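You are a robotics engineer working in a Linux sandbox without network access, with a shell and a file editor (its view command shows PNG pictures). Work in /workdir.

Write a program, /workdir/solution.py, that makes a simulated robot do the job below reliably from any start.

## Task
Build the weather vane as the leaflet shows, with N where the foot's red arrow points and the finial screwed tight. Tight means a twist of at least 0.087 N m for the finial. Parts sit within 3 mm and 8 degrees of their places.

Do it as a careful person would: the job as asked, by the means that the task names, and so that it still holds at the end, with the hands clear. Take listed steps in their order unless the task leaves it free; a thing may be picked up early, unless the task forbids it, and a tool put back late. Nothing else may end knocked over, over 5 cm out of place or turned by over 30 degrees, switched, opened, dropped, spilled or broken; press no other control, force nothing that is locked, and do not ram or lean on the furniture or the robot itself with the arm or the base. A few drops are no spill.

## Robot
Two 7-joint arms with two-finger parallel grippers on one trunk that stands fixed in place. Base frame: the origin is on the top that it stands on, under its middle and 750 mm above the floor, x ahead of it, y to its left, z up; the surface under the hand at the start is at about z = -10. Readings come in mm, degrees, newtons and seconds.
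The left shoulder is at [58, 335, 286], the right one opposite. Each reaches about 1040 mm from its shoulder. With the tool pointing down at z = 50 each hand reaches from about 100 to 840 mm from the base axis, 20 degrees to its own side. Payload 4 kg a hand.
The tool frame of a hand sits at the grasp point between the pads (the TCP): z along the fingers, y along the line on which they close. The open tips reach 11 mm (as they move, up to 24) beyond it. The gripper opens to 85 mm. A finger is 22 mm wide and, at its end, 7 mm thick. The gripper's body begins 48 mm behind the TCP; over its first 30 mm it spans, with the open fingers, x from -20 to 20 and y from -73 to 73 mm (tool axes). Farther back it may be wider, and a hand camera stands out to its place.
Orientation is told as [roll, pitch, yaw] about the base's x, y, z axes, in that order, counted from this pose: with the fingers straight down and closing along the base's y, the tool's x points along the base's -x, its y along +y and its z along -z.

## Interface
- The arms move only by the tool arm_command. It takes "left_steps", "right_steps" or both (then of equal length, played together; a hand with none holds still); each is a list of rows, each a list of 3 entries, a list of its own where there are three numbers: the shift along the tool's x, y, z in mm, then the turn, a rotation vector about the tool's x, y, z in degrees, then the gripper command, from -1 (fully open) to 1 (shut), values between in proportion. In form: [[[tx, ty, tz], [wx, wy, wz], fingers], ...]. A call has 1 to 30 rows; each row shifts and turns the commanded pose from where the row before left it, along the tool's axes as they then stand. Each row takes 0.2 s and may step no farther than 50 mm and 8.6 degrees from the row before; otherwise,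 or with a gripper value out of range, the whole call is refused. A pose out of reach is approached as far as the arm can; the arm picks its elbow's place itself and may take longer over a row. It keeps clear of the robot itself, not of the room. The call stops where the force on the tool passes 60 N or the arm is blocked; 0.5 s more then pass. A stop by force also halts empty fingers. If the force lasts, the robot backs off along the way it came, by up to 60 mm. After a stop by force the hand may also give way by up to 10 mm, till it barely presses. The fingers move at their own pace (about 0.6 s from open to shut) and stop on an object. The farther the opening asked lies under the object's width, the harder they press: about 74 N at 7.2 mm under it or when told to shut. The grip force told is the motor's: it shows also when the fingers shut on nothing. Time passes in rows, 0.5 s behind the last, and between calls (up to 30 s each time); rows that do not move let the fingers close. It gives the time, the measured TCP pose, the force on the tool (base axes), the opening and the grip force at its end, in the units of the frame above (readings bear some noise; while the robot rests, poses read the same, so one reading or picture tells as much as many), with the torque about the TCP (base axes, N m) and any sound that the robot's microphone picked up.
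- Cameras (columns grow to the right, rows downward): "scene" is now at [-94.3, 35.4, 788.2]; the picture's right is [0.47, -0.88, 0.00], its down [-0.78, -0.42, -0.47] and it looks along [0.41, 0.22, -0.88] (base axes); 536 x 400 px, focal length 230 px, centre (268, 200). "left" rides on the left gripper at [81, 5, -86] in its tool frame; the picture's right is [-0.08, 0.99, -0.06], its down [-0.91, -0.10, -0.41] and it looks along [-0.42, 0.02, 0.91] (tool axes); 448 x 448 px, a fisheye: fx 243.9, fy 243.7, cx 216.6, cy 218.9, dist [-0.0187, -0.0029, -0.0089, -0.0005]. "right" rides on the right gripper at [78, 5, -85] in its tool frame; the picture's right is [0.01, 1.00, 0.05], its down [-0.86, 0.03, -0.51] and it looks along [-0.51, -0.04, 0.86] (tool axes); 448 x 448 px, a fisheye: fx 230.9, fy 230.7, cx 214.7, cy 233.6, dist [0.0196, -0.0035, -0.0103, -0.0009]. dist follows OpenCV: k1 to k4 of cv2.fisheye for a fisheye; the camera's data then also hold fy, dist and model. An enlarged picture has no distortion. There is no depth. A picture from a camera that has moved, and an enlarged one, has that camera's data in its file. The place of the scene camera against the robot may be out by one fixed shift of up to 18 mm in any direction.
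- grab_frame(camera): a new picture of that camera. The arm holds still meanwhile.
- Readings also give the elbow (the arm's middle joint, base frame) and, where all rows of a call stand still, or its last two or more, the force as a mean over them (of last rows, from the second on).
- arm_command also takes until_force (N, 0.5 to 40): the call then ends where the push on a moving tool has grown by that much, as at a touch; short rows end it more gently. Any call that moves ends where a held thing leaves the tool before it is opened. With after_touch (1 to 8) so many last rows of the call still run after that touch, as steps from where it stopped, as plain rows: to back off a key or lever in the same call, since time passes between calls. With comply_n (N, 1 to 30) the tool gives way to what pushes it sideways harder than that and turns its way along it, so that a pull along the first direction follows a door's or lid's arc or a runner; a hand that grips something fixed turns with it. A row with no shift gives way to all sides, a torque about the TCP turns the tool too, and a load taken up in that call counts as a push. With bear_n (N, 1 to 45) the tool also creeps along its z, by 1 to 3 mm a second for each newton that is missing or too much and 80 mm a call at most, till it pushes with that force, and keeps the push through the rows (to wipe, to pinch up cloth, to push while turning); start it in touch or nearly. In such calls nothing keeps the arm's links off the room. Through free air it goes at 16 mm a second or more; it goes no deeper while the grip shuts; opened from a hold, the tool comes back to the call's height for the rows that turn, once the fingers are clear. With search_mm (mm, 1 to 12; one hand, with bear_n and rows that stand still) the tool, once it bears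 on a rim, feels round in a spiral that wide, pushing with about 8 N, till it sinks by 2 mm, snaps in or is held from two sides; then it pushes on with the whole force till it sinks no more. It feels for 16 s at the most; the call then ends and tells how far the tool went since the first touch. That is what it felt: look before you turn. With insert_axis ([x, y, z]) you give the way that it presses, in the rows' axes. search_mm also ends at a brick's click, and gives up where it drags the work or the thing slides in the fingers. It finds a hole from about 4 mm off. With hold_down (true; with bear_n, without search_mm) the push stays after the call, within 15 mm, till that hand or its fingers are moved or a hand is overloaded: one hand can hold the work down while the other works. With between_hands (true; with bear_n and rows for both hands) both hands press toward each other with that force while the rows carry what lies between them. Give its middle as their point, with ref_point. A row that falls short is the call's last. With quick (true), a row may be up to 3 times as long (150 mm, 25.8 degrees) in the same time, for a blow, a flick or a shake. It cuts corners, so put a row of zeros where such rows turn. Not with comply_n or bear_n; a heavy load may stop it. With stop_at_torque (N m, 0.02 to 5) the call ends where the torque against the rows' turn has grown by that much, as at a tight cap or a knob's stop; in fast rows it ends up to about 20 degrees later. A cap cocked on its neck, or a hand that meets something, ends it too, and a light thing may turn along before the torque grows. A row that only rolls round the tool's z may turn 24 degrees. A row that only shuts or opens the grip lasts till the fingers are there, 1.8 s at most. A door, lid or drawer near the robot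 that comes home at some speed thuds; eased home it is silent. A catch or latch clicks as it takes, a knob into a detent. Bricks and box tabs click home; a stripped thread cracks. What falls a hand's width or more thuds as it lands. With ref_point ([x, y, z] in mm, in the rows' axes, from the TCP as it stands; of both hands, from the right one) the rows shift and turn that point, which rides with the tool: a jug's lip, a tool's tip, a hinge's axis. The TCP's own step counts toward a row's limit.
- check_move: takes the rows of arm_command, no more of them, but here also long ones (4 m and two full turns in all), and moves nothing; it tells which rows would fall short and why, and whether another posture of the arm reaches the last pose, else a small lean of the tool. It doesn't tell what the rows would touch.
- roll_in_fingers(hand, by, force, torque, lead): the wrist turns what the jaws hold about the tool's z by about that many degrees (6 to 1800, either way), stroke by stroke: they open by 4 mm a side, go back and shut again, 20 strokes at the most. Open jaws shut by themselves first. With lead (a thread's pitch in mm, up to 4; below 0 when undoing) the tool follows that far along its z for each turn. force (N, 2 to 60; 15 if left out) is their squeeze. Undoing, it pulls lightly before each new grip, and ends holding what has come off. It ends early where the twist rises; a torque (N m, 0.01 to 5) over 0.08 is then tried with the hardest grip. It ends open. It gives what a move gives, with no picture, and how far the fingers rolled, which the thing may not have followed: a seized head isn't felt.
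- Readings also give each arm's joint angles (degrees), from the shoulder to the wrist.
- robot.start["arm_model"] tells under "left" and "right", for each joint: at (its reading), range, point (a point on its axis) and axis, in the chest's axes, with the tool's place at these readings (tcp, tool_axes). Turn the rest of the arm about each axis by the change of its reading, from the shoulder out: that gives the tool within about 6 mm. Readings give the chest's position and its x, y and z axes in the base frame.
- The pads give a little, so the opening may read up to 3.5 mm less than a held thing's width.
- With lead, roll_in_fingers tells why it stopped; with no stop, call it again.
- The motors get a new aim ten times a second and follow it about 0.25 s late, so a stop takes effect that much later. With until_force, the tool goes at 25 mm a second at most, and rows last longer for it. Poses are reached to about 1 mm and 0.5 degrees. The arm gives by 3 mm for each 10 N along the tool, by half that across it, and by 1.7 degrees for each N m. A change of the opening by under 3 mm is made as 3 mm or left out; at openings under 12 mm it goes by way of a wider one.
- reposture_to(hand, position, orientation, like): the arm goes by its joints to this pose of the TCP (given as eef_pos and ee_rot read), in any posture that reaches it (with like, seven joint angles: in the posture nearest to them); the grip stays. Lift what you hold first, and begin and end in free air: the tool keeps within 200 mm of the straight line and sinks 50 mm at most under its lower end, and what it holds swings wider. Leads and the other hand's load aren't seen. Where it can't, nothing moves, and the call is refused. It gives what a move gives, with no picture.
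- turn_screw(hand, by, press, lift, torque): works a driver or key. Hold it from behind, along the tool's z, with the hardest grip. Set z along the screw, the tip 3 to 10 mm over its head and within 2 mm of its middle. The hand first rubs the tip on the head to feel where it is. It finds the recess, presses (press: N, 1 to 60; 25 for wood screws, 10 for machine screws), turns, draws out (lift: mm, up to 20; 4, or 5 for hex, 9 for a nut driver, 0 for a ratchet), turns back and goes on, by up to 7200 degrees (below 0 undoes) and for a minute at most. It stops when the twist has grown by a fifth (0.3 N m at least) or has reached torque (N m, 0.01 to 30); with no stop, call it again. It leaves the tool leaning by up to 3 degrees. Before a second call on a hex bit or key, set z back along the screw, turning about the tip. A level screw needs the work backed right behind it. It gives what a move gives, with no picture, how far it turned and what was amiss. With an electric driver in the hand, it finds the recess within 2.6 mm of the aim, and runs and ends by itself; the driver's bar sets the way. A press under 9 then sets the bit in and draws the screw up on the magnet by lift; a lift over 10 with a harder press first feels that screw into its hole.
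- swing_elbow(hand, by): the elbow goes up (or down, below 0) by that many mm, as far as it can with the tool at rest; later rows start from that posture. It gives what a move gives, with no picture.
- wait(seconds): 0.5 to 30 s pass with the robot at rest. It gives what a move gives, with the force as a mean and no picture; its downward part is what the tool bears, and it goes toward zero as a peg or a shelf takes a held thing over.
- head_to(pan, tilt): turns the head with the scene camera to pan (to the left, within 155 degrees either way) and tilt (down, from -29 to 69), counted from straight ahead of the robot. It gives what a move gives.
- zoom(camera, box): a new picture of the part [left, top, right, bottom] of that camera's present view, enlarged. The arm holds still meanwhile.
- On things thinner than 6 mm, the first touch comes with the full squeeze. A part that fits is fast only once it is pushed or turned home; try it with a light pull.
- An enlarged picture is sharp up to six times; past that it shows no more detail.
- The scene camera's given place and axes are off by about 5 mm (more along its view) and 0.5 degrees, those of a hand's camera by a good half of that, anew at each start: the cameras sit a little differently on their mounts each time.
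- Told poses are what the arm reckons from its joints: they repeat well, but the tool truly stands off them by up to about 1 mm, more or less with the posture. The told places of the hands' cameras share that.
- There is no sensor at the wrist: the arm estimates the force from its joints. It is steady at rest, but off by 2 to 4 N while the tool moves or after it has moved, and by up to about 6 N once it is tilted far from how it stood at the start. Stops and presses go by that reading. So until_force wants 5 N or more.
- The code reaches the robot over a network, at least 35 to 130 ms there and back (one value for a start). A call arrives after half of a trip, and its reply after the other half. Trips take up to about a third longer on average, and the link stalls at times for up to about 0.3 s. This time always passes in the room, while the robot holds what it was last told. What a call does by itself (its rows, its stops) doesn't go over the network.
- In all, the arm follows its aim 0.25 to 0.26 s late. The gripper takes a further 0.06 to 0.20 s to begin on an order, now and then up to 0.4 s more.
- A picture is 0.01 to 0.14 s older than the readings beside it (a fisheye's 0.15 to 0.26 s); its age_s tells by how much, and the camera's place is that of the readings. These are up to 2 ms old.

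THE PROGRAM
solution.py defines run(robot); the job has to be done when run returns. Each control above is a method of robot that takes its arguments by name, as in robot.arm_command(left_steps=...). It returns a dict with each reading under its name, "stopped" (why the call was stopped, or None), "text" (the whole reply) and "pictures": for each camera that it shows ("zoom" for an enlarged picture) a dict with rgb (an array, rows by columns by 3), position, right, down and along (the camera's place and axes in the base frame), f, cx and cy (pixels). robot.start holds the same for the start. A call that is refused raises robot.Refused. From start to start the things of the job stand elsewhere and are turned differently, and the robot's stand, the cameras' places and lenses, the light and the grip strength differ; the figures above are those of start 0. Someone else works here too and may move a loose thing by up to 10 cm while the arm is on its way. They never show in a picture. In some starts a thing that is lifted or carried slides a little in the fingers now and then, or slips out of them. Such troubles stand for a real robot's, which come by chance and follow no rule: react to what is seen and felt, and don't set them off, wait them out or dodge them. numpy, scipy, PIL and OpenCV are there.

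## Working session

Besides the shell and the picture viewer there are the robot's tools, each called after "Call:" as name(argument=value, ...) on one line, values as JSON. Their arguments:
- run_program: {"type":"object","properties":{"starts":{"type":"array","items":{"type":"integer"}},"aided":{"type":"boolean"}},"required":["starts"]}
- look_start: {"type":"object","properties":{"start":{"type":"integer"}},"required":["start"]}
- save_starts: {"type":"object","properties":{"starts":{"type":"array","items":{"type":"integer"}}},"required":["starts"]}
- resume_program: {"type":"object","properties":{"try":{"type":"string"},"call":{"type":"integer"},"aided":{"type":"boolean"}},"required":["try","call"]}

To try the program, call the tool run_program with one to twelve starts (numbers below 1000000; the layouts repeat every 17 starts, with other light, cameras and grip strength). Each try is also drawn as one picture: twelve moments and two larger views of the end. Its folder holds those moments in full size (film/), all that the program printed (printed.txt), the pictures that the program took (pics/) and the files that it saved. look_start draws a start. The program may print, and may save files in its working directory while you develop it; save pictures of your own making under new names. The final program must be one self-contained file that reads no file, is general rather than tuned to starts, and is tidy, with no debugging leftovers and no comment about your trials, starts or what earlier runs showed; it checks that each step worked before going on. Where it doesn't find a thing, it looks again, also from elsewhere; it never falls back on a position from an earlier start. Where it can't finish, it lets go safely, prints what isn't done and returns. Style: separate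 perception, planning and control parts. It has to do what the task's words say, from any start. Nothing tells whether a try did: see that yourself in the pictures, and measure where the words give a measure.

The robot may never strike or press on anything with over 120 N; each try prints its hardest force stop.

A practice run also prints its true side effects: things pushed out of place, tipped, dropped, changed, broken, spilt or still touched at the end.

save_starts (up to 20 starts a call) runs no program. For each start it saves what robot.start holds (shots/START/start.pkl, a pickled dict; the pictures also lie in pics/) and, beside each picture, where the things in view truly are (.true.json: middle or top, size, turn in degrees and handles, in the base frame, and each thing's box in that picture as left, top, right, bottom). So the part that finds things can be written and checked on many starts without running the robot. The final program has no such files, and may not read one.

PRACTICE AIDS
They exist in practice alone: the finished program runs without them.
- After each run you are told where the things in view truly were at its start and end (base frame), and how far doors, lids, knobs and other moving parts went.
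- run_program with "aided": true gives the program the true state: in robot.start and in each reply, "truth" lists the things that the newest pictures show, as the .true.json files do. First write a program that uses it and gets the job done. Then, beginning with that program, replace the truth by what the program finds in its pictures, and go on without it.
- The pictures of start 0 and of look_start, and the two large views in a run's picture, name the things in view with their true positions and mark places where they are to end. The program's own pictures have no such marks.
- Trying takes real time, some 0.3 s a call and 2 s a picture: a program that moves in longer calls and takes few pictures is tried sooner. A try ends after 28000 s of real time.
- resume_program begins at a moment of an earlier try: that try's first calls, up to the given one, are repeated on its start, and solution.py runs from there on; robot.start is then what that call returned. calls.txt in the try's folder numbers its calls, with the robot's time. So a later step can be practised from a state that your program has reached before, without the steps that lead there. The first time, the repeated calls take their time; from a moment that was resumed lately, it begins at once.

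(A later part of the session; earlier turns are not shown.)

```bash
cd /workdir; cat src/a_geometry.py src/b1_shapes.py src/b2_scene.py
```

```text
"""Builds the weather vane of the leaflet with two arms and their hand cameras.

Lengths are in mm, angles in degrees, poses are 4 x 4 matrices in the base frame.
The file has these parts: geometry, shapes, the scene, perception, planning, control and the job.
"""
import itertools
from collections import namedtuple
from contextlib import contextmanager, suppress
from copy import copy
from functools import lru_cache, partial

import cv2
import numpy as np
from scipy.spatial import ConvexHull
from scipy.spatial.transform import Rotation

# =============================================================================
# Geometry
# =============================================================================

X, Y, Z = np.eye(3)
TOOL_DOWN = np.diag([-1.0, 1.0, -1.0, 1.0])
inverse = np.linalg.inv


def length(vectors):
    return np.sqrt(np.einsum("...i,...i", vectors, vectors))


def unit(vectors):
    return vectors / np.maximum(length(vectors), 1e-9)[..., None]


def turn(axis, degrees):
    """The pose (or poses) turned about a unit axis through the origin."""
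    angle = np.radians(degrees)[..., None, None]
    cross = np.zeros((4, 4))
    cross[:3, :3] = [[0, -axis[2], axis[1]], [axis[2], 0, -axis[0]], [-axis[1], axis[0], 0]]
    return np.eye(4) + np.sin(angle) * cross + (1 - np.cos(angle)) * (cross @ cross)


def shift(offset):
    """The pose (or poses) shifted by an offset."""
    offset = np.asarray(offset, float)
    pose = np.tile(np.eye(4), offset.shape[:-1] + (1, 1))
    pose[..., :3, 3] = offset
    return pose


def placed(pose, points):
    """Points given in a pose's axes, told in the axes that the pose is given in."""
    return points @ np.swapaxes(pose[..., :3, :3], -1, -2) + pose[..., None, :3, 3]


def nudged(pose, step):
    """The pose shifted by step[:3] and turned about its own origin by the vector step[3:]."""
    result = pose.copy()
    result[:3, :3] = Rotation.from_rotvec(step[3:6], degrees=True).as_matrix() @ pose[:3, :3]
    result[:3, 3] += step[:3]
    return result


def step_between(start, end):
    """The step that nudges one pose (or each of many) onto another."""
    rotation = end[..., :3, :3] @ np.swapaxes(start[..., :3, :3], -1, -2)
    return np.concatenate([end[..., :3, 3] - start[..., :3, 3],
                           Rotation.from_matrix(rotation).as_rotvec(degrees=True)], -1)


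def between(start, end, stride, swing):
    """Poses along the straight way to `end`, at most `stride` and `swing` apart."""
    step = step_between(start, end)
    count = int(max(1, np.ceil(length(step[:3]) / stride), np.ceil(length(step[3:]) / swing)))
    return [nudged(start, step * (i + 1) / count) for i in range(count)]


def raised(pose, height):
    return shift(height * Z) @ pose


def heading(pose):
    return np.degrees(np.arctan2(pose[1, 0], pose[0, 0]))


def lean(pose):
    """The angle between a pose's z and the vertical."""
    return np.degrees(np.arccos(np.clip(pose[..., 2, 2], -1, 1)))


Solid = namedtuple("Solid", "pose half radius")   # a box, grown by a radius in its x and y


def rod(start, end, radius, overhang=0.0):
    start, end = np.asarray(start, float), np.asarray(end, float)
    pose = shift((start + end) / 2)
    pose[:3, :3] = Rotation.align_vectors(unit(end - start), Z)[0].as_matrix()
    return Solid(pose, (length(end - start) / 2 + overhang) * Z, radius)


def box(pose, low, high, radius=0.0):
    low, high = np.asarray(low, float), np.asarray(high, float)
    return Solid(pose @ shift((low + high) / 2), (high - low) / 2 - radius * (X + Y), radius)


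def distance(points, solid):
    """The points' distances from a solid, or from each of a stack of solids."""
    over = np.maximum(np.abs((points - solid.pose[..., :3, 3]) @ solid.pose[..., :3, :3].squeeze()) - solid.half, 0)
    return np.sqrt(np.maximum(length(over[..., :2]) - solid.radius, 0) ** 2 + over[..., 2] ** 2)


def clearance(centres, radii, solids):
    """How far each set of spheres keeps from the solids, up to 40 mm; centres is (sets, spheres, 3)."""
    result = np.full(len(centres), 40.0)
    if not (solids and len(centres)):
        return result
    middle = (centres.min(1) + centres.max(1)) / 2
    stack = Solid(*(np.array(each)[:, None] for each in zip(*solids)))
    bounds = distance(middle, stack) - (length(centres - middle[:, None]) + radii).max(1)
    for index in np.flatnonzero(bounds.min(1) < 40):
        near = bounds[index] < result
        result[near] = np.minimum(result[near], (distance(centres[near], solids[index]) - radii).min(1))
    return result


def obstructed(eyes, points, solids, margin):
    """Which lines from the eye (or eyes) to the points pass within the margin of a solid."""
    eyes, points = np.broadcast_arrays(eyes, points)
    result = np.zeros(len(points), bool)
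    for solid in solids:
        off_line = length(np.cross(solid.pose[:3, 3] - points, unit(eyes - points)))
        near = np.flatnonzero(~result & (off_line < length(solid.half) + solid.radius + margin))
        nearest, stride = (eyes[near] + points[near]) / 2, (eyes[near] - points[near]) / 4
        for _ in range(8):
            gap = distance(nearest, solid)
            result[near] |= gap < margin
            falls = distance(nearest + stride / 50, solid) < gap
            nearest, stride = nearest + np.where(falls[:, None], stride, -stride), stride / 2
    return result


# =============================================================================
# Shapes
# =============================================================================

class Shape:
    """A body made of convex pieces, with closed lines (rims of holes, paint) marked on it.

    An edge shows where its faces meet at over `crease` degrees; below the height `shade` it is lost in shadow.
    """

    def __init__(self, pieces, marks=(), shade=-1.0, crease=60.0):
        self.pieces, self.marks = [np.asarray(piece, float) for piece in pieces], list(marks)
        self.shade, self.crease = shade, crease
        self.corners = np.concatenate(self.pieces)
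        self.middle = (self.corners.min(0) + self.corners.max(0)) / 2
        self.radius = length(self.corners - self.middle).max()
        planes, ends, sides, owners = [], [], [], []
        for index, piece in enumerate(self.pieces):
            hull = ConvexHull(piece)
            planes.append(np.unique(hull.equations.round(5), axis=0))
            for face, corner in np.ndindex(len(hull.simplices), 3):
                other = hull.neighbors[face, corner]
                normals = hull.equations[[face, other], :3]
                if face < other and normals[0] @ normals[1] < 0.9999:
                    ends.append(piece[np.delete(hull.simplices[face], corner)])
                    sides.append(normals)
                    owners.append(index)
        for line, normal in self.marks:
            ends += list(zip(line, np.roll(line, 1, 0)))
            sides += [(normal, normal)] * len(line)
            owners += [-1] * len(line)
        self.planes, self.first_planes = np.concatenate(planes), np.cumsum([0] + [len(p) for p in planes[:-1]])
        self.ends, self.sides, self.owners = np.array(ends), np.array(sides), np.array(owners)
        self.sharp = ((self.sides[:, 0] * self.sides[:, 1]).sum(1) < np.cos(np.radians(crease))) | (self.owners < 0)

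    def scaled(self, scale):
        return Shape([piece * scale for piece in self.pieces], [(line * scale, normal) for line, normal in self.marks],
                     self.shade, self.crease)

    def outside(self, points):
        """How far each point lies outside each piece, at the least."""
        return np.maximum.reduceat(points @ self.planes[:, :3].T + self.planes[:, 3], self.first_planes, -1)

    def hides(self, points, eye):
        """Which of the points lie behind or within the body, seen from the eye."""
        at_point = points @ self.planes[:, :3].T + self.planes[:, 3] + 0.02
        at_eye = self.planes[:, :3] @ eye + self.planes[:, 3] + 0.02
        crossing = at_point / (at_point - at_eye + 1e-12)
        enter = np.where(at_point > 0, np.where(at_eye > 0, 2, crossing), 0)
        leave = np.where((at_point <= 0) & (at_eye > 0), crossing, 1)
        return (np.maximum.reduceat(enter, self.first_planes, 1)
                < np.minimum.reduceat(leave, self.first_planes, 1)).any(1)

    def edges(self, eye, spacing):
        """Points along the edges that show from the eye, their directions, and which are outline."""
        facing = (self.sides * (eye - self.ends[:, :1])).sum(2) > 0
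        outline = facing[:, 0] != facing[:, 1]
        shown = np.flatnonzero(outline | (self.sharp & facing.all(1)))
        spans = self.ends[shown, 1] - self.ends[shown, 0]
        run = np.append(0, np.cumsum(length(np.cross(spans, unit(eye - self.middle)))))
        where = np.interp(np.arange(spacing / 2, run[-1], spacing), run, range(len(run)))
        edge, share = where.astype(int), where[:, None] % 1
        points, owners = self.ends[shown[edge], 0] + share * spans[edge], self.owners[shown[edge]]
        is_seam = ((self.outside(points) < 0.01).sum(1) > 1) & (owners >= 0)
        keep = ~is_seam & (points[:, 2] > self.shade) & ~self.hides(points, eye)
        return points[keep], unit(spans[edge])[keep], outline[shown[edge]][keep]


def block(xs, ys, zs):
    return np.array(list(itertools.product(xs, ys, zs)), float)


def slab(outline, thickness):
    """A convex outline in x and z, made thick along y."""
    return np.array([(x, y, z) for x, z in outline for y in (-thickness / 2, thickness / 2)], float)


def circle(radius, z, count=32):
    angles = (np.arange(count) + 0.5) * 2 * np.pi / count
    return np.column_stack([radius * np.cos(angles), radius * np.sin(angles), np.full(count, z)])


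def lathe(*profile):
    return np.concatenate([circle(radius, z) for radius, z in profile])


def bore(radius, height, count=32):
    return [(circle(radius, height, count), Z), (circle(radius, 0, count), -Z)]


def tube(radius, height, bevel=0.7):
    return lathe((radius - bevel, 0), (radius, bevel), (radius, height - bevel), (radius - bevel, height))


def letter(*strokes):
    return Shape([block((-14, 14), (-9.9, 9.9), (0, 12.3)), block((-15.9, 15.9), (-9.9, 9.9), (12.3, 16))]
                 + [slab(stroke, 8) for stroke in strokes], crease=35)


def bar(left, right, low, high):
    return list(itertools.product((left, right), (low, high)))


def fourfold(*pieces):
    return [placed(turn(Z, angle), piece) for angle in (0, 90, 180, 270) for piece in pieces]


PLATE, SQUARE_TOP, THREAD_FOOT, SPINDLE_TOP = 8.0, 73.0, 184.0, 194.3
TENON_RADIUS, TENON_FOOT, TENON_TOP = 85.0, 10.0, 21.0
FOOT_PLATE = np.concatenate([block((-60, 60), (-60, 60), (1.3, PLATE - 1.3)), block((-58.7, 58.7), (-58.7, 58.7), (0, PLATE))])
ARROW = np.array([(-24, 30, PLATE), (24, 30, PLATE), (0, 58, PLATE)])

# The kit at its nominal size; the size of the kit at hand is measured on its foot.
# The foot's y points north. A letter reads along its x.
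SHAPES = {
    "plate": Shape([FOOT_PLATE]),
    "foot": Shape([FOOT_PLATE, block((-5, 5), (-5, 5), (PLATE, SQUARE_TOP)), lathe((4, SQUARE_TOP), (4, THREAD_FOOT)),
                   lathe((3.7, THREAD_FOOT), (3.7, SPINDLE_TOP - 1.3), (2.9, SPINDLE_TOP))], [(ARROW, Z)], 5),
    "rain cone": Shape([lathe((26, 0), (26, 9), (13, 20))], bore(7.6, 20) + [(circle(13, 20), Z)]),
    "short sleeve": Shape([tube(13, 22)], bore(7.7, 22)),
    "compass cross": Shape([block((-13, 13), (-13, 13), (0, 26))] + fourfold(
        block((13, 71.2), (-5.8, 5.8), (0.2, TENON_FOOT)), block((71.2, 98.9), (-9.8, 9.8), (0.2, TENON_FOOT)),
        np.concatenate([block((78, 92), (-4, 4), (TENON_FOOT, TENON_TOP - 1)),
                        block((79, 91), (-3, 3), (TENON_TOP,))])), bore(7.6, 26, 4)),
    "N": letter(bar(-16, -9, 16, 56), bar(9, 16, 16, 56), [(-9, 44), (-9, 56), (9, 28), (9, 16)]),
    "E": letter(bar(-15, -8, 16, 56), bar(-8, 15, 16, 23), bar(-8, 10, 32.5, 39.5), bar(-8, 15, 49, 56)),
    "S": letter(*[[(s * x, 36 + s * z) for x, z in stroke] for s in (1, -1) for stroke in (
        [(-8, -3.5), (-9, -3.5), (-15, 3.5), (-15, 13), (-9, 20), (-8, 20)], bar(-8, 15, 13, 20))],
        bar(-8, 8, 32.5, 39.5)),
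    "W": letter(*[[(s * x, z) for x, z in stroke] for s in (1, -1) for stroke in (
        [(5, 16), (12, 16), (20, 56), (13.5, 56)], [(0, 33), (5, 16), (7.76, 29), (3.3, 46), (0, 46)])]),
    "copper ball": Shape([lathe(*[(np.sqrt(18 ** 2 - z ** 2), z + 15) for z in np.linspace(-15, 15, 9)])],
                         6 * bore(4.55, 30) + bore(9.95, 30)),   # little but its bore tells how it lies
    "long sleeve": Shape([tube(9, 40)], bore(4.55, 40)),
    "bearing ring": Shape([tube(14, 10)], bore(4.55, 10)),
    "fish vane": Shape([tube(11, 26), block((-30, 70), (-4, 4), (9.5, 16.5)),
                        slab([(70, 0), (70, 26), (110, 13)], 10),
                        slab([(-94, 14), (-72, 3), (-51, 0), (-33, 3), (-26, 14), (-34, 29), (-75, 30), (-94, 20)], 3),
                        slab([(-75, 30), (-66, 46), (-34, 29)], 3),
                        slab([(-94, 20), (-112, 36), (-106, 16), (-94, 14)], 3),
                        slab([(-94, 14), (-112, 0), (-106, 16), (-94, 20)], 3)], bore(4.55, 26)),
    "finial": Shape([lathe((13.2, 0), (14, 0.8), (14, 13.6), (7, 18)),
                     lathe((7, 18), (9.8, 25), (8.8, 27.7), (2, 42))], [(circle(4.4, 0), -Z)]),
}
LETTERS = ("N", "E", "S", "W")
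TUBES = ("short sleeve", "copper ball", "long sleeve", "bearing ring")
ROUND = TUBES + ("rain cone", "finial")
GREY = ("rain cone", "short sleeve", "compass cross", "long sleeve")

# The leaflet's steps in their order: the part, what carries it, and its place on that.
STEPS = {
    "rain cone": ("foot", shift(8 * Z)),
    "short sleeve": ("foot", shift(28 * Z)),
    "compass cross": ("foot", shift(50 * Z)),
    "S": ("compass cross", shift((0, -TENON_RADIUS, TENON_FOOT)) @ turn(Z, 90)),
    "N": ("compass cross", shift((0, TENON_RADIUS, TENON_FOOT)) @ turn(Z, 90)),
    "W": ("compass cross", shift((-TENON_RADIUS, 0, TENON_FOOT))),
    "E": ("compass cross", shift((TENON_RADIUS, 0, TENON_FOOT))),
    "copper ball": ("foot", shift(76 * Z)),
    "long sleeve": ("foot", shift(106 * Z)),
    "bearing ring": ("foot", shift(146 * Z)),
    "fish vane": ("foot", shift(156 * Z)),
    "finial": ("foot", shift(186 * Z)),
}


def symmetries(name):
    """The turns that leave a part as it was."""
    stride = 15 if name in ROUND else {"plate": 90, "compass cross": 90, "W": 180}.get(name, 360)
    return turn(Z, np.arange(0, 360, stride))


def resting_turns(name):
    """The ways in which a part can rest on the table, the usual one first."""
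    if name in LETTERS:
        edge = {"N": 90, "W": 84}.get(name, 91)
        return [np.eye(4), turn(X, 98.5), turn(X, -98.5), turn(Y, edge), turn(Y, -edge), turn(X, 180)]
    if name == "copper ball":
        return list(turn(Y, [0, 90, 72, 55, 38]))
    if name in TUBES:
        return [np.eye(4), turn(Y, 90)]
    if name == "finial":
        return [turn(Y, 109), np.eye(4)]
    return [np.eye(4)] + {"fish vane": [turn(X, 90), turn(X, -90)], "rain cone": [turn(Y, 180), turn(Y, 90)],
                          "compass cross": [turn(Y, 180)]}.get(name, [])


def tip_reach(gap):
    """How far the fingertips stand beyond the TCP at this opening."""
    return np.sqrt(57.15 ** 2 - (gap / 2 - 4.9) ** 2) - 32.3


@lru_cache(maxsize=None)
def hand_shape(gap):
    """The hand, a little larger than life: what it may hide from a camera."""
    tip, side = tip_reach(gap), gap / 2
    knuckle = [(x, y + dy, z + dz) for x in (-20, 20) for y, z in ((12.7, -77), (side + 7.8, tip - 45))
               for dy, dz, _ in circle(7, 0, 8)]
    half = [np.concatenate([block((-11.7, 11.7), (side - 0.7, side + 8.3), (tip, tip - 39)),
                            block((-9, 9), (side + 15,), (tip - 12, tip - 45))]), np.array(knuckle),
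            np.concatenate([block((-15, 15), (side + 8, side + 34), (tip - 41, tip - 52)),
                            block((-15, 15), (20, 58 + side * 0.4), (-75, -100))])]
    return Shape(half + [piece * [1, -1, 1] for piece in half] + [
        block((-19, 19), (-40, 40), (-51, -105)), block((-38, 38), (-38, 38), (-66, -150))])


# =============================================================================
# The scene
# =============================================================================

MAST = [rod((0, 0, -20), (0, 0, 71), 50), rod((0, 0, 71), (0, 0, 88), 33), box(np.eye(4), (-107, -27, 87), (71, 27, 108), 4),
        rod((-80, 0, 95), (-80, 0, 126), 35), rod((0, 0, 107), (-163, 0, 735), 20), rod((-150, 0, 740), (-150, 0, 950), 105)]
# The foot is screwed to the table. In its axes: the table top, the wall with its windows, and the next tables.
TABLE = box(np.eye(4), (-700, -360, -100), (700, 475, 100))
ROOM = [box(np.eye(4), (-2000, 480, -100), (2000, 900, 2000)), box(np.eye(4), (-2000, 405, 420), (2000, 900, 2000)),
        box(np.eye(4), (-2000, -1000, -100), (-850, 900, 300)), box(np.eye(4), (850, -1000, -100), (2000, 900, 300))]
PAGE_LEAN, PAGE_HALF_WIDTH, PAGE_HEIGHT = 30.0, 199.0, 287.0

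Leaflet = namedtuple("Leaflet", "pose size doubt")   # the pose is that of the middle of the page's lower edge


class Scene:
    """What is known of the table and of the things on it."""

    def __init__(self):
        self.table = -5.0
        self.scale, self.shapes = 1.0, SHAPES
        self.poses = {}
        self.last_seen = {}   # the poses of parts that have since been taken or lost
        self.mounted = []
        self.leaflet = None

    def resize(self, scale):
        self.scale, self.shapes = scale, {name: shape.scaled(scale) for name, shape in SHAPES.items()}

    def remove(self, name):
        self.last_seen[name] = self.poses.pop(name)

    def is_lost(self, name):
        return name in self.last_seen and name not in self.poses

    def enter(self, name, pose):
        """Notes where a loose part is. No other part can be there, and the leaflet must be behind it."""
        for other in self.loose_parts(self.middle(name, pose), self.shapes[name].radius):
            if min(distance(self.middle(other), solid) for solid in self.solids_of(name, pose)) < 5:
                self.remove(other)
        self.poses[name] = pose
        page = self.leaflet.pose @ turn(X, -PAGE_LEAN)
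        across, depth, _ = placed(inverse(page) @ pose, self.shapes[name].corners).T
        overlap = depth.max() + self.leaflet.doubt
        if 0 < overlap < 25 and np.abs(across).max() < PAGE_HALF_WIDTH * self.leaflet.size:
            self.leaflet = self.leaflet._replace(pose=self.leaflet.pose @ shift(overlap / page[2, 2] * Y))

    def height(self, name, pose):
        """How far a part at this pose is above the table."""
        return placed(pose, self.shapes[name].corners)[:, 2].min() - self.table

    def settled(self, name, pose):
        """A measured pose, made level if it is nearly so and set on the table if it is nearly there."""
        tilt = np.degrees(np.cross(pose[:3, 2], Z))
        if length(tilt) < 3.5:
            pose = nudged(pose, np.r_[0, 0, 0, tilt * np.sign(pose[2, 2])])
        height = self.height(name, pose)
        return raised(pose, -height) if height < PLATE / 2 else pose

    def middle(self, name, pose=None):
        return placed(self.poses[name] if pose is None else pose, self.shapes[name].middle[None])[0]

    def resting(self, name, rotation, spot):
        """The pose of a part that rests, turned like this, with its middle over the spot."""
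        offset = spot[:2] - self.middle(name, rotation)[:2]
        return shift((*offset, -self.height(name, rotation))) @ rotation

    def goal(self, name):
        carrier, place = STEPS[name]
        return self.poses[carrier] @ shift((self.scale - 1) * place[:3, 3]) @ place

    def loose_parts(self, point, reach):
        """The parts not yet mounted that come within reach of a point, seen from above; the nearest first."""
        gaps = {name: length((self.middle(name) - point)[:2]) - self.shapes[name].radius
                for name in self.poses if name in STEPS and name not in self.mounted}
        return sorted((name for name in gaps if gaps[name] < reach), key=gaps.get)

    def covers(self, *but):
        return [(self.shapes[name], pose) for name, pose in self.poses.items() if name not in but]

    def on_table(self, points, margin=0):
        local = placed(inverse(self.poses["foot"] @ TABLE.pose), points)
        return (np.abs(local) < TABLE.half - margin)[..., :2].all(-1)

    def solids_of(self, name, pose):
        pieces = self.shapes[name].pieces
        if name in LETTERS:
            pieces = [np.concatenate(pieces[:2]), np.concatenate(pieces[2:])]
        solids = []
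        for piece in pieces:
            low, high = piece.min(0), piece.max(0)
            is_round = length(piece[:, :2]).max() < 1.02 * high[:2].min()
            solids.append(box(pose, low, high, high[:2].min() * is_round))
        return solids

    def fixtures(self):
        """The mast, the room and the leaflet, as far as they are known."""
        solids = list(MAST)
        if "foot" in self.poses:
            solids += [solid._replace(pose=self.poses["foot"] @ solid.pose) for solid in ROOM]
        if self.leaflet is not None:
            (stand, size, doubt), side = self.leaflet, PAGE_HALF_WIDTH
            solids += [box(stand @ pose, np.multiply(low, size) - doubt, np.multiply(high, size) + doubt)
                       for pose, low, high in ((turn(X, -PAGE_LEAN), (-side, 0, 0), (side, 5, PAGE_HEIGHT)),
                                               (np.eye(4), (-side, 60, 0), (side, 182, 104)),
                                               (np.eye(4), (-side, 115, 0), (side, 170, 200)))]
        return solids

    def vane(self, *but):
        """The solids of the foot and of what is mounted on it."""
        return [solid for name in ["foot"] + self.mounted if name not in but
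                for solid in self.solids_of(name, self.poses[name])]

    def solids(self, *but):
        return self.fixtures() + [solid for name, pose in self.poses.items() if name not in but
                                  for solid in self.solids_of(name, pose)]
```

```bash
cd /workdir; cat src/c1_fit.py src/c2_find.py
```

```text
# =============================================================================
# Perception
# =============================================================================

SURE, PLAIN, LIKELY = 0.78, 0.69, 0.63   # shares of a body's edges that a picture must show in place


class Picture:
    """A picture with its camera.

    `correction` is the camera's true pose in its told one; `covers` are (shape, pose) close before it.
    """

    def __init__(self, data, correction=np.eye(4), covers=()):
        self.rgb = np.asarray(data["rgb"], np.float32)
        self.size = np.array(self.rgb.shape[1::-1])
        self.told = shift(data["position"])
        self.told[:3, :3] = Rotation.from_matrix(
            np.column_stack([data["right"], data["down"], data["along"]])).as_matrix()
        self.pose, self.covers = self.told @ correction, list(covers)
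        self.eye = self.pose[:3, 3]
        self.focal = np.array([data["f"], data.get("fy", data["f"])])
        self.centre = np.array([data["cx"], data["cy"]]) - 0.5
        self.distortion = np.append(1, data["dist"])[::-1] if data.get("model") == "fisheye" else None
        self.blurred = {}

    def project(self, points, pose=np.eye(4)):
        local = placed(inverse(self.pose) @ pose, points)
        if self.distortion is None:
            return local[..., :2] / np.maximum(local[..., 2:], 1) * self.focal + self.centre
        angle = np.arctan2(length(local[..., :2]), local[..., 2])[..., None]
        bent = angle * np.polyval(self.distortion, np.minimum(angle, 1.2) ** 2)
        return unit(local[..., :2]) * bent * self.focal + self.centre

    def shows(self, points, covers=()):
        """Which of the points lie in the picture, with no cover before them."""
        pixels, rays = self.project(points), unit(points - self.eye)
        shown = ((pixels > 4) & (pixels < self.size - 5)).all(1) & (rays @ self.pose[:3, 2] > 0.55)
        for shape, pose in self.covers + list(covers):
            near = shown & (length(np.cross(placed(pose, shape.middle[None]) - self.eye, rays)) < shape.radius)
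            if near.any():
                shown[near] = ~shape.hides(placed(inverse(pose), points[near]), placed(inverse(pose), self.eye[None])[0])
        return shown

    def sample(self, pixels, blur):
        blur = round(blur, 1)
        if blur not in self.blurred:
            self.blurred[blur] = cv2.GaussianBlur(self.rgb, (0, 0), blur)
        return cv2.remap(self.blurred[blur], pixels.astype(np.float32), None, cv2.INTER_CUBIC,
                         borderMode=cv2.BORDER_REPLICATE).clip(0, 255)

    def grain(self, point):
        """The size of a pixel at that point."""
        return max((point - self.eye) @ self.pose[:3, 2], 20) / self.focal[0]


Match = namedtuple("Match", "points pixels normals offsets strength outline grain share_shown")
# One body in one picture. `pose_of` gives its pose from the unknowns; `covers` are (shape, pose) before it.
Sight = namedtuple("Sight", "picture shape pose_of covers", defaults=[()])


def match_edges(picture, shape, pose, covers, search):
    """Finds the picture's edge next to each point on the body's edges, within `search` mm."""
    eye = picture.eye[None]
    grain = picture.grain(placed(pose, shape.middle[None])[0])
    points, directions, outline = shape.edges(placed(inverse(pose), eye)[0], max(4 * grain, 0.8))
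    pixels = picture.project(points, pose)
    keep = picture.shows(placed(pose, points), covers)
    points, pixels, outline = points[keep], pixels[keep], outline[keep]
    if not len(points):
        return Match(points, pixels, pixels, np.zeros(0), np.zeros(0), outline, grain, 0.0)
    along = unit(picture.project(points + 0.1 * directions[keep], pose) - pixels)
    normals = along[:, ::-1] * [1, -1]
    stride = max(search / grain, 4) / 10
    steps = np.arange(-12, 13)
    across = pixels[:, None] + (steps * stride)[:, None] * normals[:, None]
    colours = sum(picture.sample(across + side * along[:, None], max(0.7, 0.6 * stride)) for side in (-2, 0, 2)) / 3
    slope = length(colours[:, 2:] - colours[:, :-2]) / min(2 * stride, 2.5)
    before, at, after = slope[:, :-2], slope[:, 1:-1], slope[:, 2:]
    shading = 1.5 * np.percentile(slope, 25, axis=1, keepdims=True)
    contrast = np.maximum(at - np.maximum(shading, 0.8), 0) / (colours[:, 2:-2].mean(2) + 40)
    strength = np.where((at >= before) & (at > after), contrast / (contrast + 0.05), 0)
    best = np.arange(len(points)), np.argmax(strength * np.exp(-(steps[2:-2] / 11) ** 2), 1)
    peak = np.clip((after - before)[best] / (2 * (2 * at - after - before)[best] + 1e-6), -1, 1)
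    return Match(points, pixels, normals, (best[1] - 10 + peak) * stride, strength[best], outline, grain, keep.mean())


def support(matches, tolerance=0.4):
    """The share of the bodies' edges that the pictures show in place; outlines count most."""
    found = sum(((np.abs(m.offsets) < max(1.2, tolerance / m.grain)) * np.minimum(1, m.strength / 0.35))
                @ np.where(m.outline, 1, 0.3) for m in matches)
    return found / (sum(np.where(m.outline, 1, 0.3).sum() for m in matches) + 5)


def fit(sights, spread, searches=(3, 2, 1.2, 0.8), start=None):
    """The unknowns that lay the bodies' edges on those in the pictures, and the last matches.

    `spread` tells how far from zero each unknown is likely to be.
    """
    spread = np.asarray(spread, float)
    values = np.zeros(len(spread)) if start is None else np.array(start, float)
    free = np.flatnonzero(spread)
    for search in searches:
        misses, rates, weights, widths = [], [], [], []
        for picture, shape, pose_of, covers in sights:
            match = match_edges(picture, shape, pose_of(values), covers, search)
            moved = picture.project(match.points, np.array([pose_of(values + 0.01 * e) for e in np.eye(len(spread))[free]]))
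            rates.append(((moved - match.pixels) * match.normals).sum(2).T * match.grain / 0.01)
            misses.append(match.offsets * match.grain)
            weights.append(match.strength * np.where(match.outline, 1, 0.5) / (0.5 + 2 * match.grain) ** 2)
            widths.append(np.full(len(match.points), max(search / 3, match.grain)))
        misses, rates, weights, widths = map(np.concatenate, (misses, rates, weights, widths))
        step = np.zeros(len(free))
        for leniency in (4, 2, 1, 1, 1):
            trust = weights / (1 + ((misses - rates @ step) / (leniency * widths)) ** 2) ** 2
            step = np.linalg.solve(rates.T * trust @ rates + np.diag(spread[free] ** -2),
                                   rates.T * trust @ misses - values[free] / spread[free] ** 2)
        values[free] += step
    return values, [match_edges(s.picture, s.shape, s.pose_of(values), s.covers, searches[-1]) for s in sights]


Finding = namedtuple("Finding", "name pose support match")


def refit(picture, scene, name, pose, spread, searches=(3, 2, 1.2, 0.8), covers=()):
    """Lays a body on the picture. `spread` is for its shifts, its turns about its middle and its seeming size in percent."""
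    pivot = shift(scene.middle(name, pose))
    from_pivot = inverse(pivot) @ pose

    def pose_of(values):
        return pivot @ nudged(np.eye(4), values) @ np.diag([1 + 0.03 * np.tanh(values[6] / 3)] * 3 + [1]) @ from_pivot

    values, matches = fit([Sight(picture, scene.shapes[name], pose_of, scene.covers(name) + list(covers))], spread, searches)
    return Finding(name, pose_of(np.append(values[:6], 0)), support(matches), matches[0])


def calibrate(views, foot, camera_spread):
    """Measures the foot and the cameras together, from views of it given as (camera, picture).

    Returns the foot's pose, the kit's scale, each camera's correction and each view's support.
    The unknowns are the foot's place, heading and scale, six for each camera and a small shift for each view.
    """
    cameras = sorted({camera for camera, _ in views})

    def foot_pose(values):
        return shift(values[:3]) @ foot @ turn(Z, values[3])

    def correction(values, camera):
        return nudged(np.eye(4), values[5 + 6 * cameras.index(camera):])

    def sight(index, camera, picture):
        def pose_of(values):
            true_camera = shift(values[::-1][3 * index:][:3]) @ picture.told @ correction(values, camera)
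            return picture.pose @ inverse(true_camera) @ foot_pose(values) @ np.diag([1 + values[4] / 100] * 3 + [1])
        return Sight(picture, SHAPES["foot"], pose_of)

    spread = np.concatenate([(30, 30, 3, 5, 4), np.tile((1, 1, 1, 0.1, 0.1, 0.1), len(cameras)) * camera_spread,
                             np.full(3 * len(views), 0.1 * camera_spread)])
    values, matches = fit([sight(i, *view) for i, view in enumerate(views)], spread, (14, 11, 8, 6, 4, 3, 2, 1.5, 1, 0.8))
    OFFS[:]=[values[::-1][:3*len(views)].reshape(-1,3)]  #DBG
    return (foot_pose(values), 1 + values[4] / 100, {camera: correction(values, camera) for camera in cameras},
            [support([match], 0.6) for match in matches])
OFFS=[]  #DBG


def table_grid(centre, reach, cell):
    """Points on the table round a centre, as rows along y and columns along x."""
    ticks = np.arange(-round(reach / cell), round(reach / cell) + 1) * cell
    return centre + ticks[None, :, None] * X + ticks[:, None, None] * Y


def flattened(points, eye, height):
    """Where the rays from the eye through the points come down to this height."""
    return eye + (points - eye) * ((eye[2] - height) / np.maximum(eye[2] - points[..., 2:], 10))


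# Places on the leaflet's page, from the middle of its lower edge, that are printed and that are blank.
INK = [(x, 269) for x in range(-175, 15, 26)] + [
    (-152, 192), (-77, 213), (0, 215), (77, 207), (153, 195), (-153, 113), (-76, 130), (-80, 100), (5, 120),
    (80, 105), (153, 112), (153, 138), (-154, 42), (-178, 25), (-38, 25), (-38, 48), (-45, 68), (114, 32), (114, 52)]
BLANK = [(x, 271) for x in range(55, 190, 32)] + [
    (-176, 225), (-127, 235), (-38, 222), (32, 215), (113, 225), (115, 182), (47, 140), (115, 140), (-172, 58),
    (-115, 48), (-92, 25), (-92, 68), (15, 25), (15, 65), (55, 22), (55, 60), (170, 22), (170, 68)]


def locate_leaflet(picture, table, eye, doubt):
    """The leaflet as a picture taken from this eye shows it, or None."""
    points = placed(turn(X, -PAGE_LEAN), np.array([(x, 0, z) for x, z in INK + BLANK]))
    pattern = np.repeat([-1 / len(INK), 1 / len(BLANK)], [len(INK), len(BLANK)])
    grey = np.log(picture.rgb.mean(2) + 20)
    fine, coarse = (cv2.GaussianBlur(grey, (0, 0), blur / picture.grain(500 * X)) for blur in (6, 30))
    relief = np.clip(fine - coarse, -0.25, 0.15)
    best = np.array([[500, 0, -90, 1.05]])
    for stride, counts in ((14, (20, 45, 11, 2)), (5, (2, 2, 2, 2)), (1.5, (2, 2, 2, 2))):
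        steps = np.array(list(itertools.product(*[range(-n, n + 1) for n in counts]))) * [1, 1, 0.43, 0.003] * stride
        trials = (best[:, None] + steps).reshape(-1, 4)
        likeness = []
        for batch in np.array_split(trials, len(trials) // 10000 + 1):
            poses = shift(batch[:, :3] * [1, 1, 0] + table * Z + picture.eye - eye) @ turn(Z, batch[:, 2])
            pixels = picture.project(points * batch[:, 3, None, None], poses)
            light = cv2.remap(relief, pixels.astype(np.float32), None, cv2.INTER_LINEAR)
            likeness.append(light @ pattern / (2 * light.std(1) + 0.05))
        likeness = np.concatenate(likeness)
        best = trials[np.argsort(-likeness)[:100]]
    x, y, yaw, size = best[0]
    return Leaflet(shift((x, y, table)) @ turn(Z, yaw), size, doubt) if likeness.max() > 0.66 else None


def redness(picture, grid):
    colours = np.log(picture.sample(picture.project(grid), 3 / picture.grain(grid.mean((0, 1)))) + 25)
    return 2 * (colours[..., 0] - colours[..., 1]) - np.abs(colours[..., 1] - colours[..., 2])


def red_spots(picture, scene, count=6):
    """The reddest spots of the table, where the foot's arrow may be."""
    grid = table_grid(np.array([350, 0, scene.table]), 600, 4)[:, 70:-50]
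    red = redness(picture, grid)
    red -= cv2.GaussianBlur(red, (0, 0), 8)
    peaks = red == cv2.dilate(red, np.ones((25, 25)))
    return grid[peaks][np.argsort(-red[peaks])[:count]]


def unexplained_spots(picture, scene, solids):
    """The (place, radius) of each patch that stands out from the table and belongs to none of the solids."""
    cell = 3
    grid = table_grid(picture.eye * [1, 1, 0] + scene.table * Z, 600, cell)
    colours = picture.sample(picture.project(grid), 0.8)
    table = cv2.medianBlur(colours.astype(np.uint8), 41)
    odd = np.abs(np.log((colours + 15) / (table + 15.0))).max(2) > 0.2
    sharp = cv2.morphologyEx(np.log(colours + 15), cv2.MORPH_GRADIENT, np.ones((3, 3))).max(2) > 0.3
    odd &= (cv2.dilate(sharp.astype(np.uint8), np.ones((5, 5))) > 0) & scene.on_table(grid)
    odd[odd] = picture.shows(grid[odd])
    odd[odd] = ~obstructed(picture.eye, grid[odd], solids, 6)
    count, labels = cv2.connectedComponents(cv2.dilate(odd.astype(np.uint8), np.ones((3, 3))))
    patches = sorted((grid[odd & (labels == label)] for label in range(1, count)), key=len, reverse=True)
    spots = [((patch.min(0) + patch.max(0)) / 2, length(np.ptp(patch, axis=0)) / 2) for patch in patches if len(patch) > 15]
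    return [(place, radius) for place, radius in spots if radius < 190]


def hiding_spots(picture, scene, name):
    """(place, radius) of the spots where a lost part would not stand out: on the foot's plate and along the leaflet."""
    on_plate = placed(scene.poses["foot"], np.concatenate(fourfold(np.array([(45, 0, 0), (45, 45, 0)]))))
    by_page = placed(scene.leaflet.pose, np.arange(-200, 201, 50)[:, None] * X - 8 * Y)
    places = np.concatenate([on_plate, by_page])
    gaps = length((places - scene.last_seen[name][:3, 3])[:, :2])
    places = places[picture.shows(places) & (gaps < 300)]
    return [(place, scene.shapes[name].radius + 15) for place in places]


def edge_maps(picture, grid, cell):
    """For eight directions: how plainly an edge of that direction runs by each point of the grid."""
    blur = max(0.7, 0.5 * cell / picture.grain(grid.mean((0, 1))))
    dy, dx = np.gradient(np.log(picture.sample(picture.project(grid), blur) + 30), axis=(0, 1))
    maps = []
    for cos, sin in turn(Z, np.arange(8) * 22.5)[:, :2, 0].astype(np.float32):
        contrast = np.maximum(length(dy * cos - dx * sin) - 1.5 * length(dx * cos + dy * sin) - 0.015, 0)
        maps.append(cv2.GaussianBlur(cv2.dilate(contrast / (contrast + 0.06), np.ones((3, 3))), (0, 0), 0.8))
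    return np.array(maps)


def rough_matches(picture, scene, spot, ways, slack):
    """Slides each (name, resting turn) over the table round the spot, in all headings.

    Returns (name, pose) of the best few.
    """
    cell, reach = 1.5, 150
    maps = edge_maps(picture, table_grid(spot, reach * cell, cell), cell)
    found = []
    for name, rest in ways:
        shape, upright = scene.shapes[name], abs(rest[2, 2]) > 0.99
        free = int((slack + 0.3 * shape.radius) / cell)
        windows = np.lib.stride_tricks.sliding_window_view(maps, (2 * free + 1,) * 2, (1, 2))
        period = 360 if not upright else 1 if name in ROUND else 360 / len(symmetries(name))
        scored = []
        for yaw in np.arange(0, period, 400 / shape.radius):
            pose = scene.resting(name, turn(Z, yaw) @ rest, spot)
            pose = scene.resting(name, turn(Z, yaw) @ rest, flattened(spot, picture.eye, scene.middle(name, pose)[2]))
            points, directions, outline = shape.edges(placed(inverse(pose), picture.eye[None])[0], 2 + shape.radius / 30)
            flat, ahead = (flattened(placed(pose, p), picture.eye, scene.table) for p in (points, points + directions))
            bins = np.round(np.arctan2(*(ahead - flat).T[1::-1]) * 8 / np.pi).astype(int) % 8
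            column, row = (np.round((flat - spot).T[:2] / cell).astype(int) + reach - free)
            inside = (np.minimum(row, column) >= 0) & (np.maximum(row, column) < windows.shape[1])
            weights = np.where(outline, 1, 0.3)[inside].astype(np.float32)
            likeness = np.tensordot(weights, windows[bins[inside], row[inside], column[inside]], 1) / (weights.sum() + 3)
            slide = (np.array(np.unravel_index(likeness.argmax(), likeness.shape))[::-1] - free) * cell
            moved = flattened(spot + np.append(slide, 0), picture.eye, scene.middle(name, pose)[2])
            scored.append((likeness.max(), name, scene.resting(name, turn(Z, yaw) @ rest, moved)))
        peaks = [s for i, s in enumerate(scored) if s[0] >= max(scored[i - 1][0], scored[(i + 1) % len(scored)][0])]
        found += sorted(peaks, key=lambda s: -s[0])[:3]
    return [s[1:] for s in sorted(found, key=lambda s: -s[0])[:14]]


def warmth(picture, shape, pose):
    """How much more yellow or red than the table a body looks."""
    inner = np.concatenate([0.7 * piece + 0.3 * piece.mean(0) for piece in shape.pieces])
    tints = [np.median(np.log((colours[..., 0] + 10) / (colours[..., 2] + 10)))
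             for colours in (picture.sample(picture.project(inner, pose)[None], 1.0), picture.rgb[::8, ::8])]
    return tints[0] - tints[1]


def resting_spread(name, pose, room=4.0):
    """How far a part at rest may be off a pose."""
    upright = abs(pose[2, 2]) > 0.99
    tilt = 0 if upright else 8 if name == "copper ball" else 1
    return room, room, 0, tilt, tilt, 2 * room * (name not in ROUND or not upright), 1


def merit(finding):
    """Of two findings at one place, the one that explains more edges has more of this."""
    return (finding.support - 0.6) * np.sqrt(len(finding.match.points))


def identify(picture, scene, spot, names, slack=20):
    """The best few findings among these parts at rest near the spot. A lost part may also lie propped on something."""
    def flat(name, pose):
        return refit(picture, scene, name, pose, resting_spread(name, pose), (4, 3, 2, 1.2, 0.8))

    def propped(name, pose):
        middle = scene.middle(name, pose)
        pose = shift(flattened(middle, picture.eye, middle[2] + PLATE / 2) - middle) @ pose
        return refit(picture, scene, name, pose, (4, 4, 3, 8, 8, 8, 0), (6, 5, 4, 3, 3, 2, 1.2, 0.8))

    def is_plausible(finding):
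        tint = warmth(picture, scene.shapes[finding.name], finding.pose)
        return finding.support > 0.55 and finding.match.share_shown > 0.5 and (tint < 0.3 if finding.name in GREY else tint > 0.05)

    findings, lost = [], [name for name in names if scene.is_lost(name)]
    for fitted, parts, choice in ((flat, names, slice(1)), (flat, names, slice(1, None)), (propped, lost, slice(None))):
        ways = [(name, rest) for name in parts for rest in resting_turns(name)[choice]]
        findings += filter(is_plausible, (fitted(*guess) for guess in rough_matches(picture, scene, spot, ways, slack)))
        best = max(findings, key=merit, default=None)
        if best and best.name in LETTERS and fitted is flat:
            findings += filter(is_plausible, (flat(name, best.pose @ turn(Z, yaw)) for name in LETTERS for yaw in (0, 180)))
        findings.sort(key=merit, reverse=True)
        if findings and findings[0].support > SURE and findings[0].name not in lost:
            break
    return findings[:6]


def triangulate(pictures, scene, guess):
    """Lays a body on two pictures from different sides, whose cameras may be a little off."""
    name, pivot = guess.name, shift(scene.middle(guess.name, guess.pose))

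    def pose_of(values, side=0):
        return shift(side * values[6:]) @ pivot @ nudged(np.eye(4), values) @ inverse(pivot) @ guess.pose

    sights = [Sight(picture, scene.shapes[name], partial(pose_of, side=side), scene.covers(name))
              for picture, side in zip(pictures, (1, -1))]
    values, _ = fit(sights, np.repeat((5, 8, 0), 3), (8, 6, 4, 3))
    values, matches = fit(sights, np.repeat((5, 8, 0.2), 3), start=values)
    return Finding(name, pose_of(values), support(matches), matches[0])


def cross_check(pictures, scene, guesses):
    """The best finding that both pictures bear out, starting from these guesses, or None."""
    findings = (triangulate(pictures, scene, guess) for guess in guesses)
    return max((f for f in findings if f.support > LIKELY and scene.height(f.name, f.pose) > -4), key=merit, default=None)


def find_again(picture, scene, name, pose):
    """Finds a part that rests about at this pose. Fits start all round it, for one edge may be taken for the next."""
    starts = [pose] + list(shift(turn(Z, np.arange(0, 360, 60))[:, :3, 0] * 3) @ pose)
    searches = [(6, 4, 3, 2, 1.2, 0.8)] + [(2, 2, 1.2, 0.8)] * 6
    return max((refit(picture, scene, name, start, resting_spread(name, pose), search)
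                for start, search in zip(starts, searches)), key=lambda finding: finding.support)


def is_legible(picture, finding):
    """Whether the finding is no letter, or one whose face is seen."""
    return finding.name not in LETTERS or abs(unit(picture.eye - finding.pose[:3, 3]) @ finding.pose[:3, 1]) > 0.4


def is_beyond_doubt(picture, scene, finding):
    usual = abs(lean(finding.pose) - lean(resting_turns(finding.name)[0])) < 10 and not scene.is_lost(finding.name)
    return finding.support > SURE and usual and is_legible(picture, finding) and finding.name not in scene.mounted


def find_foot(picture, scene, spot):
    """The pose and the seeming scale of the foot near the spot, or None."""
    for _, pose in rough_matches(picture, scene, spot, [("plate", np.eye(4))], 35):
        quarters = pose @ symmetries("plate")
        red = redness(picture, placed(quarters, (ARROW + ARROW.mean(0)) / 2)).mean(1)
        if red.max() - np.median(red) > 0.3:
            pose, scale, _, supports = calibrate([("any", picture)], quarters[red.argmax()], 0)
            if supports[0] > 0.55:
                return pose, scale
    return None


def measure_hold(picture, scene, name, tool, hold, squash):
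    """Finds a held part. It may have slid down, pivoted or spun between the pads, which squash it by so many percent.

    The seeming size is left free, for it tells the distance poorly.
    """
    def fitted(slide, pivoting):
        pose, pivot = raised(tool @ hold, -slide), tool.copy()
        pivot[:3, 3] = scene.middle(name, pose)

        def pose_of(values):
            sizes = 1 + (values[6] * (X + Y + Z) - values[7] * Y) / 100
            turned = pivot @ nudged(np.eye(4), np.r_[0, 0, 0, values[2:5]]) @ np.diag([*sizes, 1])
            return shift((*values[:2], 0)) @ turned @ inverse(pivot) @ pose @ turn(Z, values[5])

        spread = 0.7, 0.7, 0.2, pivoting, 0.2, 3 * (name == "fish vane"), 1.5, squash
        values, matches = fit([Sight(picture, scene.shapes[name], pose_of, scene.covers(name))],
                              spread, (4, 3, 2, 1.2, 0.8), (0,) * 7 + (squash,))
        oddness = 0.02 * (slide > 0) + slide / 500 + pivoting / 75 + length(values[:2]) / 30 + abs(values[6]) / 100
        finding = Finding(name, pose_of(np.append(values[:6], (0, 0))), support(matches), matches[0])
        return finding.support - oddness, finding

    trials = itertools.starmap(fitted, itertools.product((0, 3, 6, 9, 12), (0.3, 3)))
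    return max(trials, key=lambda trial: trial[0])[1]


def find_on_carrier(picture, scene, name, rise):
    """Finds a part at its place, or caught on its way down there from the height `rise`."""
    shape, goal = scene.shapes[name], scene.goal(name)
    yaws = {"fish vane": range(0, 360, 6), "compass cross": range(-42, 45, 6)}.get(name, [0])
    poses = [raised(goal, height) @ turn(Z, yaw) for height in np.arange(-3, rise + 3, 3) for yaw in yaws]
    play = 2 if name in LETTERS else 0.5
    spread, searches = (play, play, 3, 1, 1, 4 * (name not in ROUND), 1), (2 + 2 * play, 2 + play, 3, 2, 1.2, 0.8)
    home = refit(picture, scene, name, goal, spread, searches)
    if home.support > SURE:
        return home
    poses.sort(key=lambda pose: -support([match_edges(picture, shape, pose, scene.covers(name), 3)], 3))
    return max([home] + [refit(picture, scene, name, pose, spread, searches) for pose in poses[:8]], key=merit)


def is_home(pose, goal):
    """Whether a part that is seen on its carrier is down at its place, and not caught above it."""
    step = step_between(goal, pose)
    return step[2] < 5 and length(step[3:]) < 6
```

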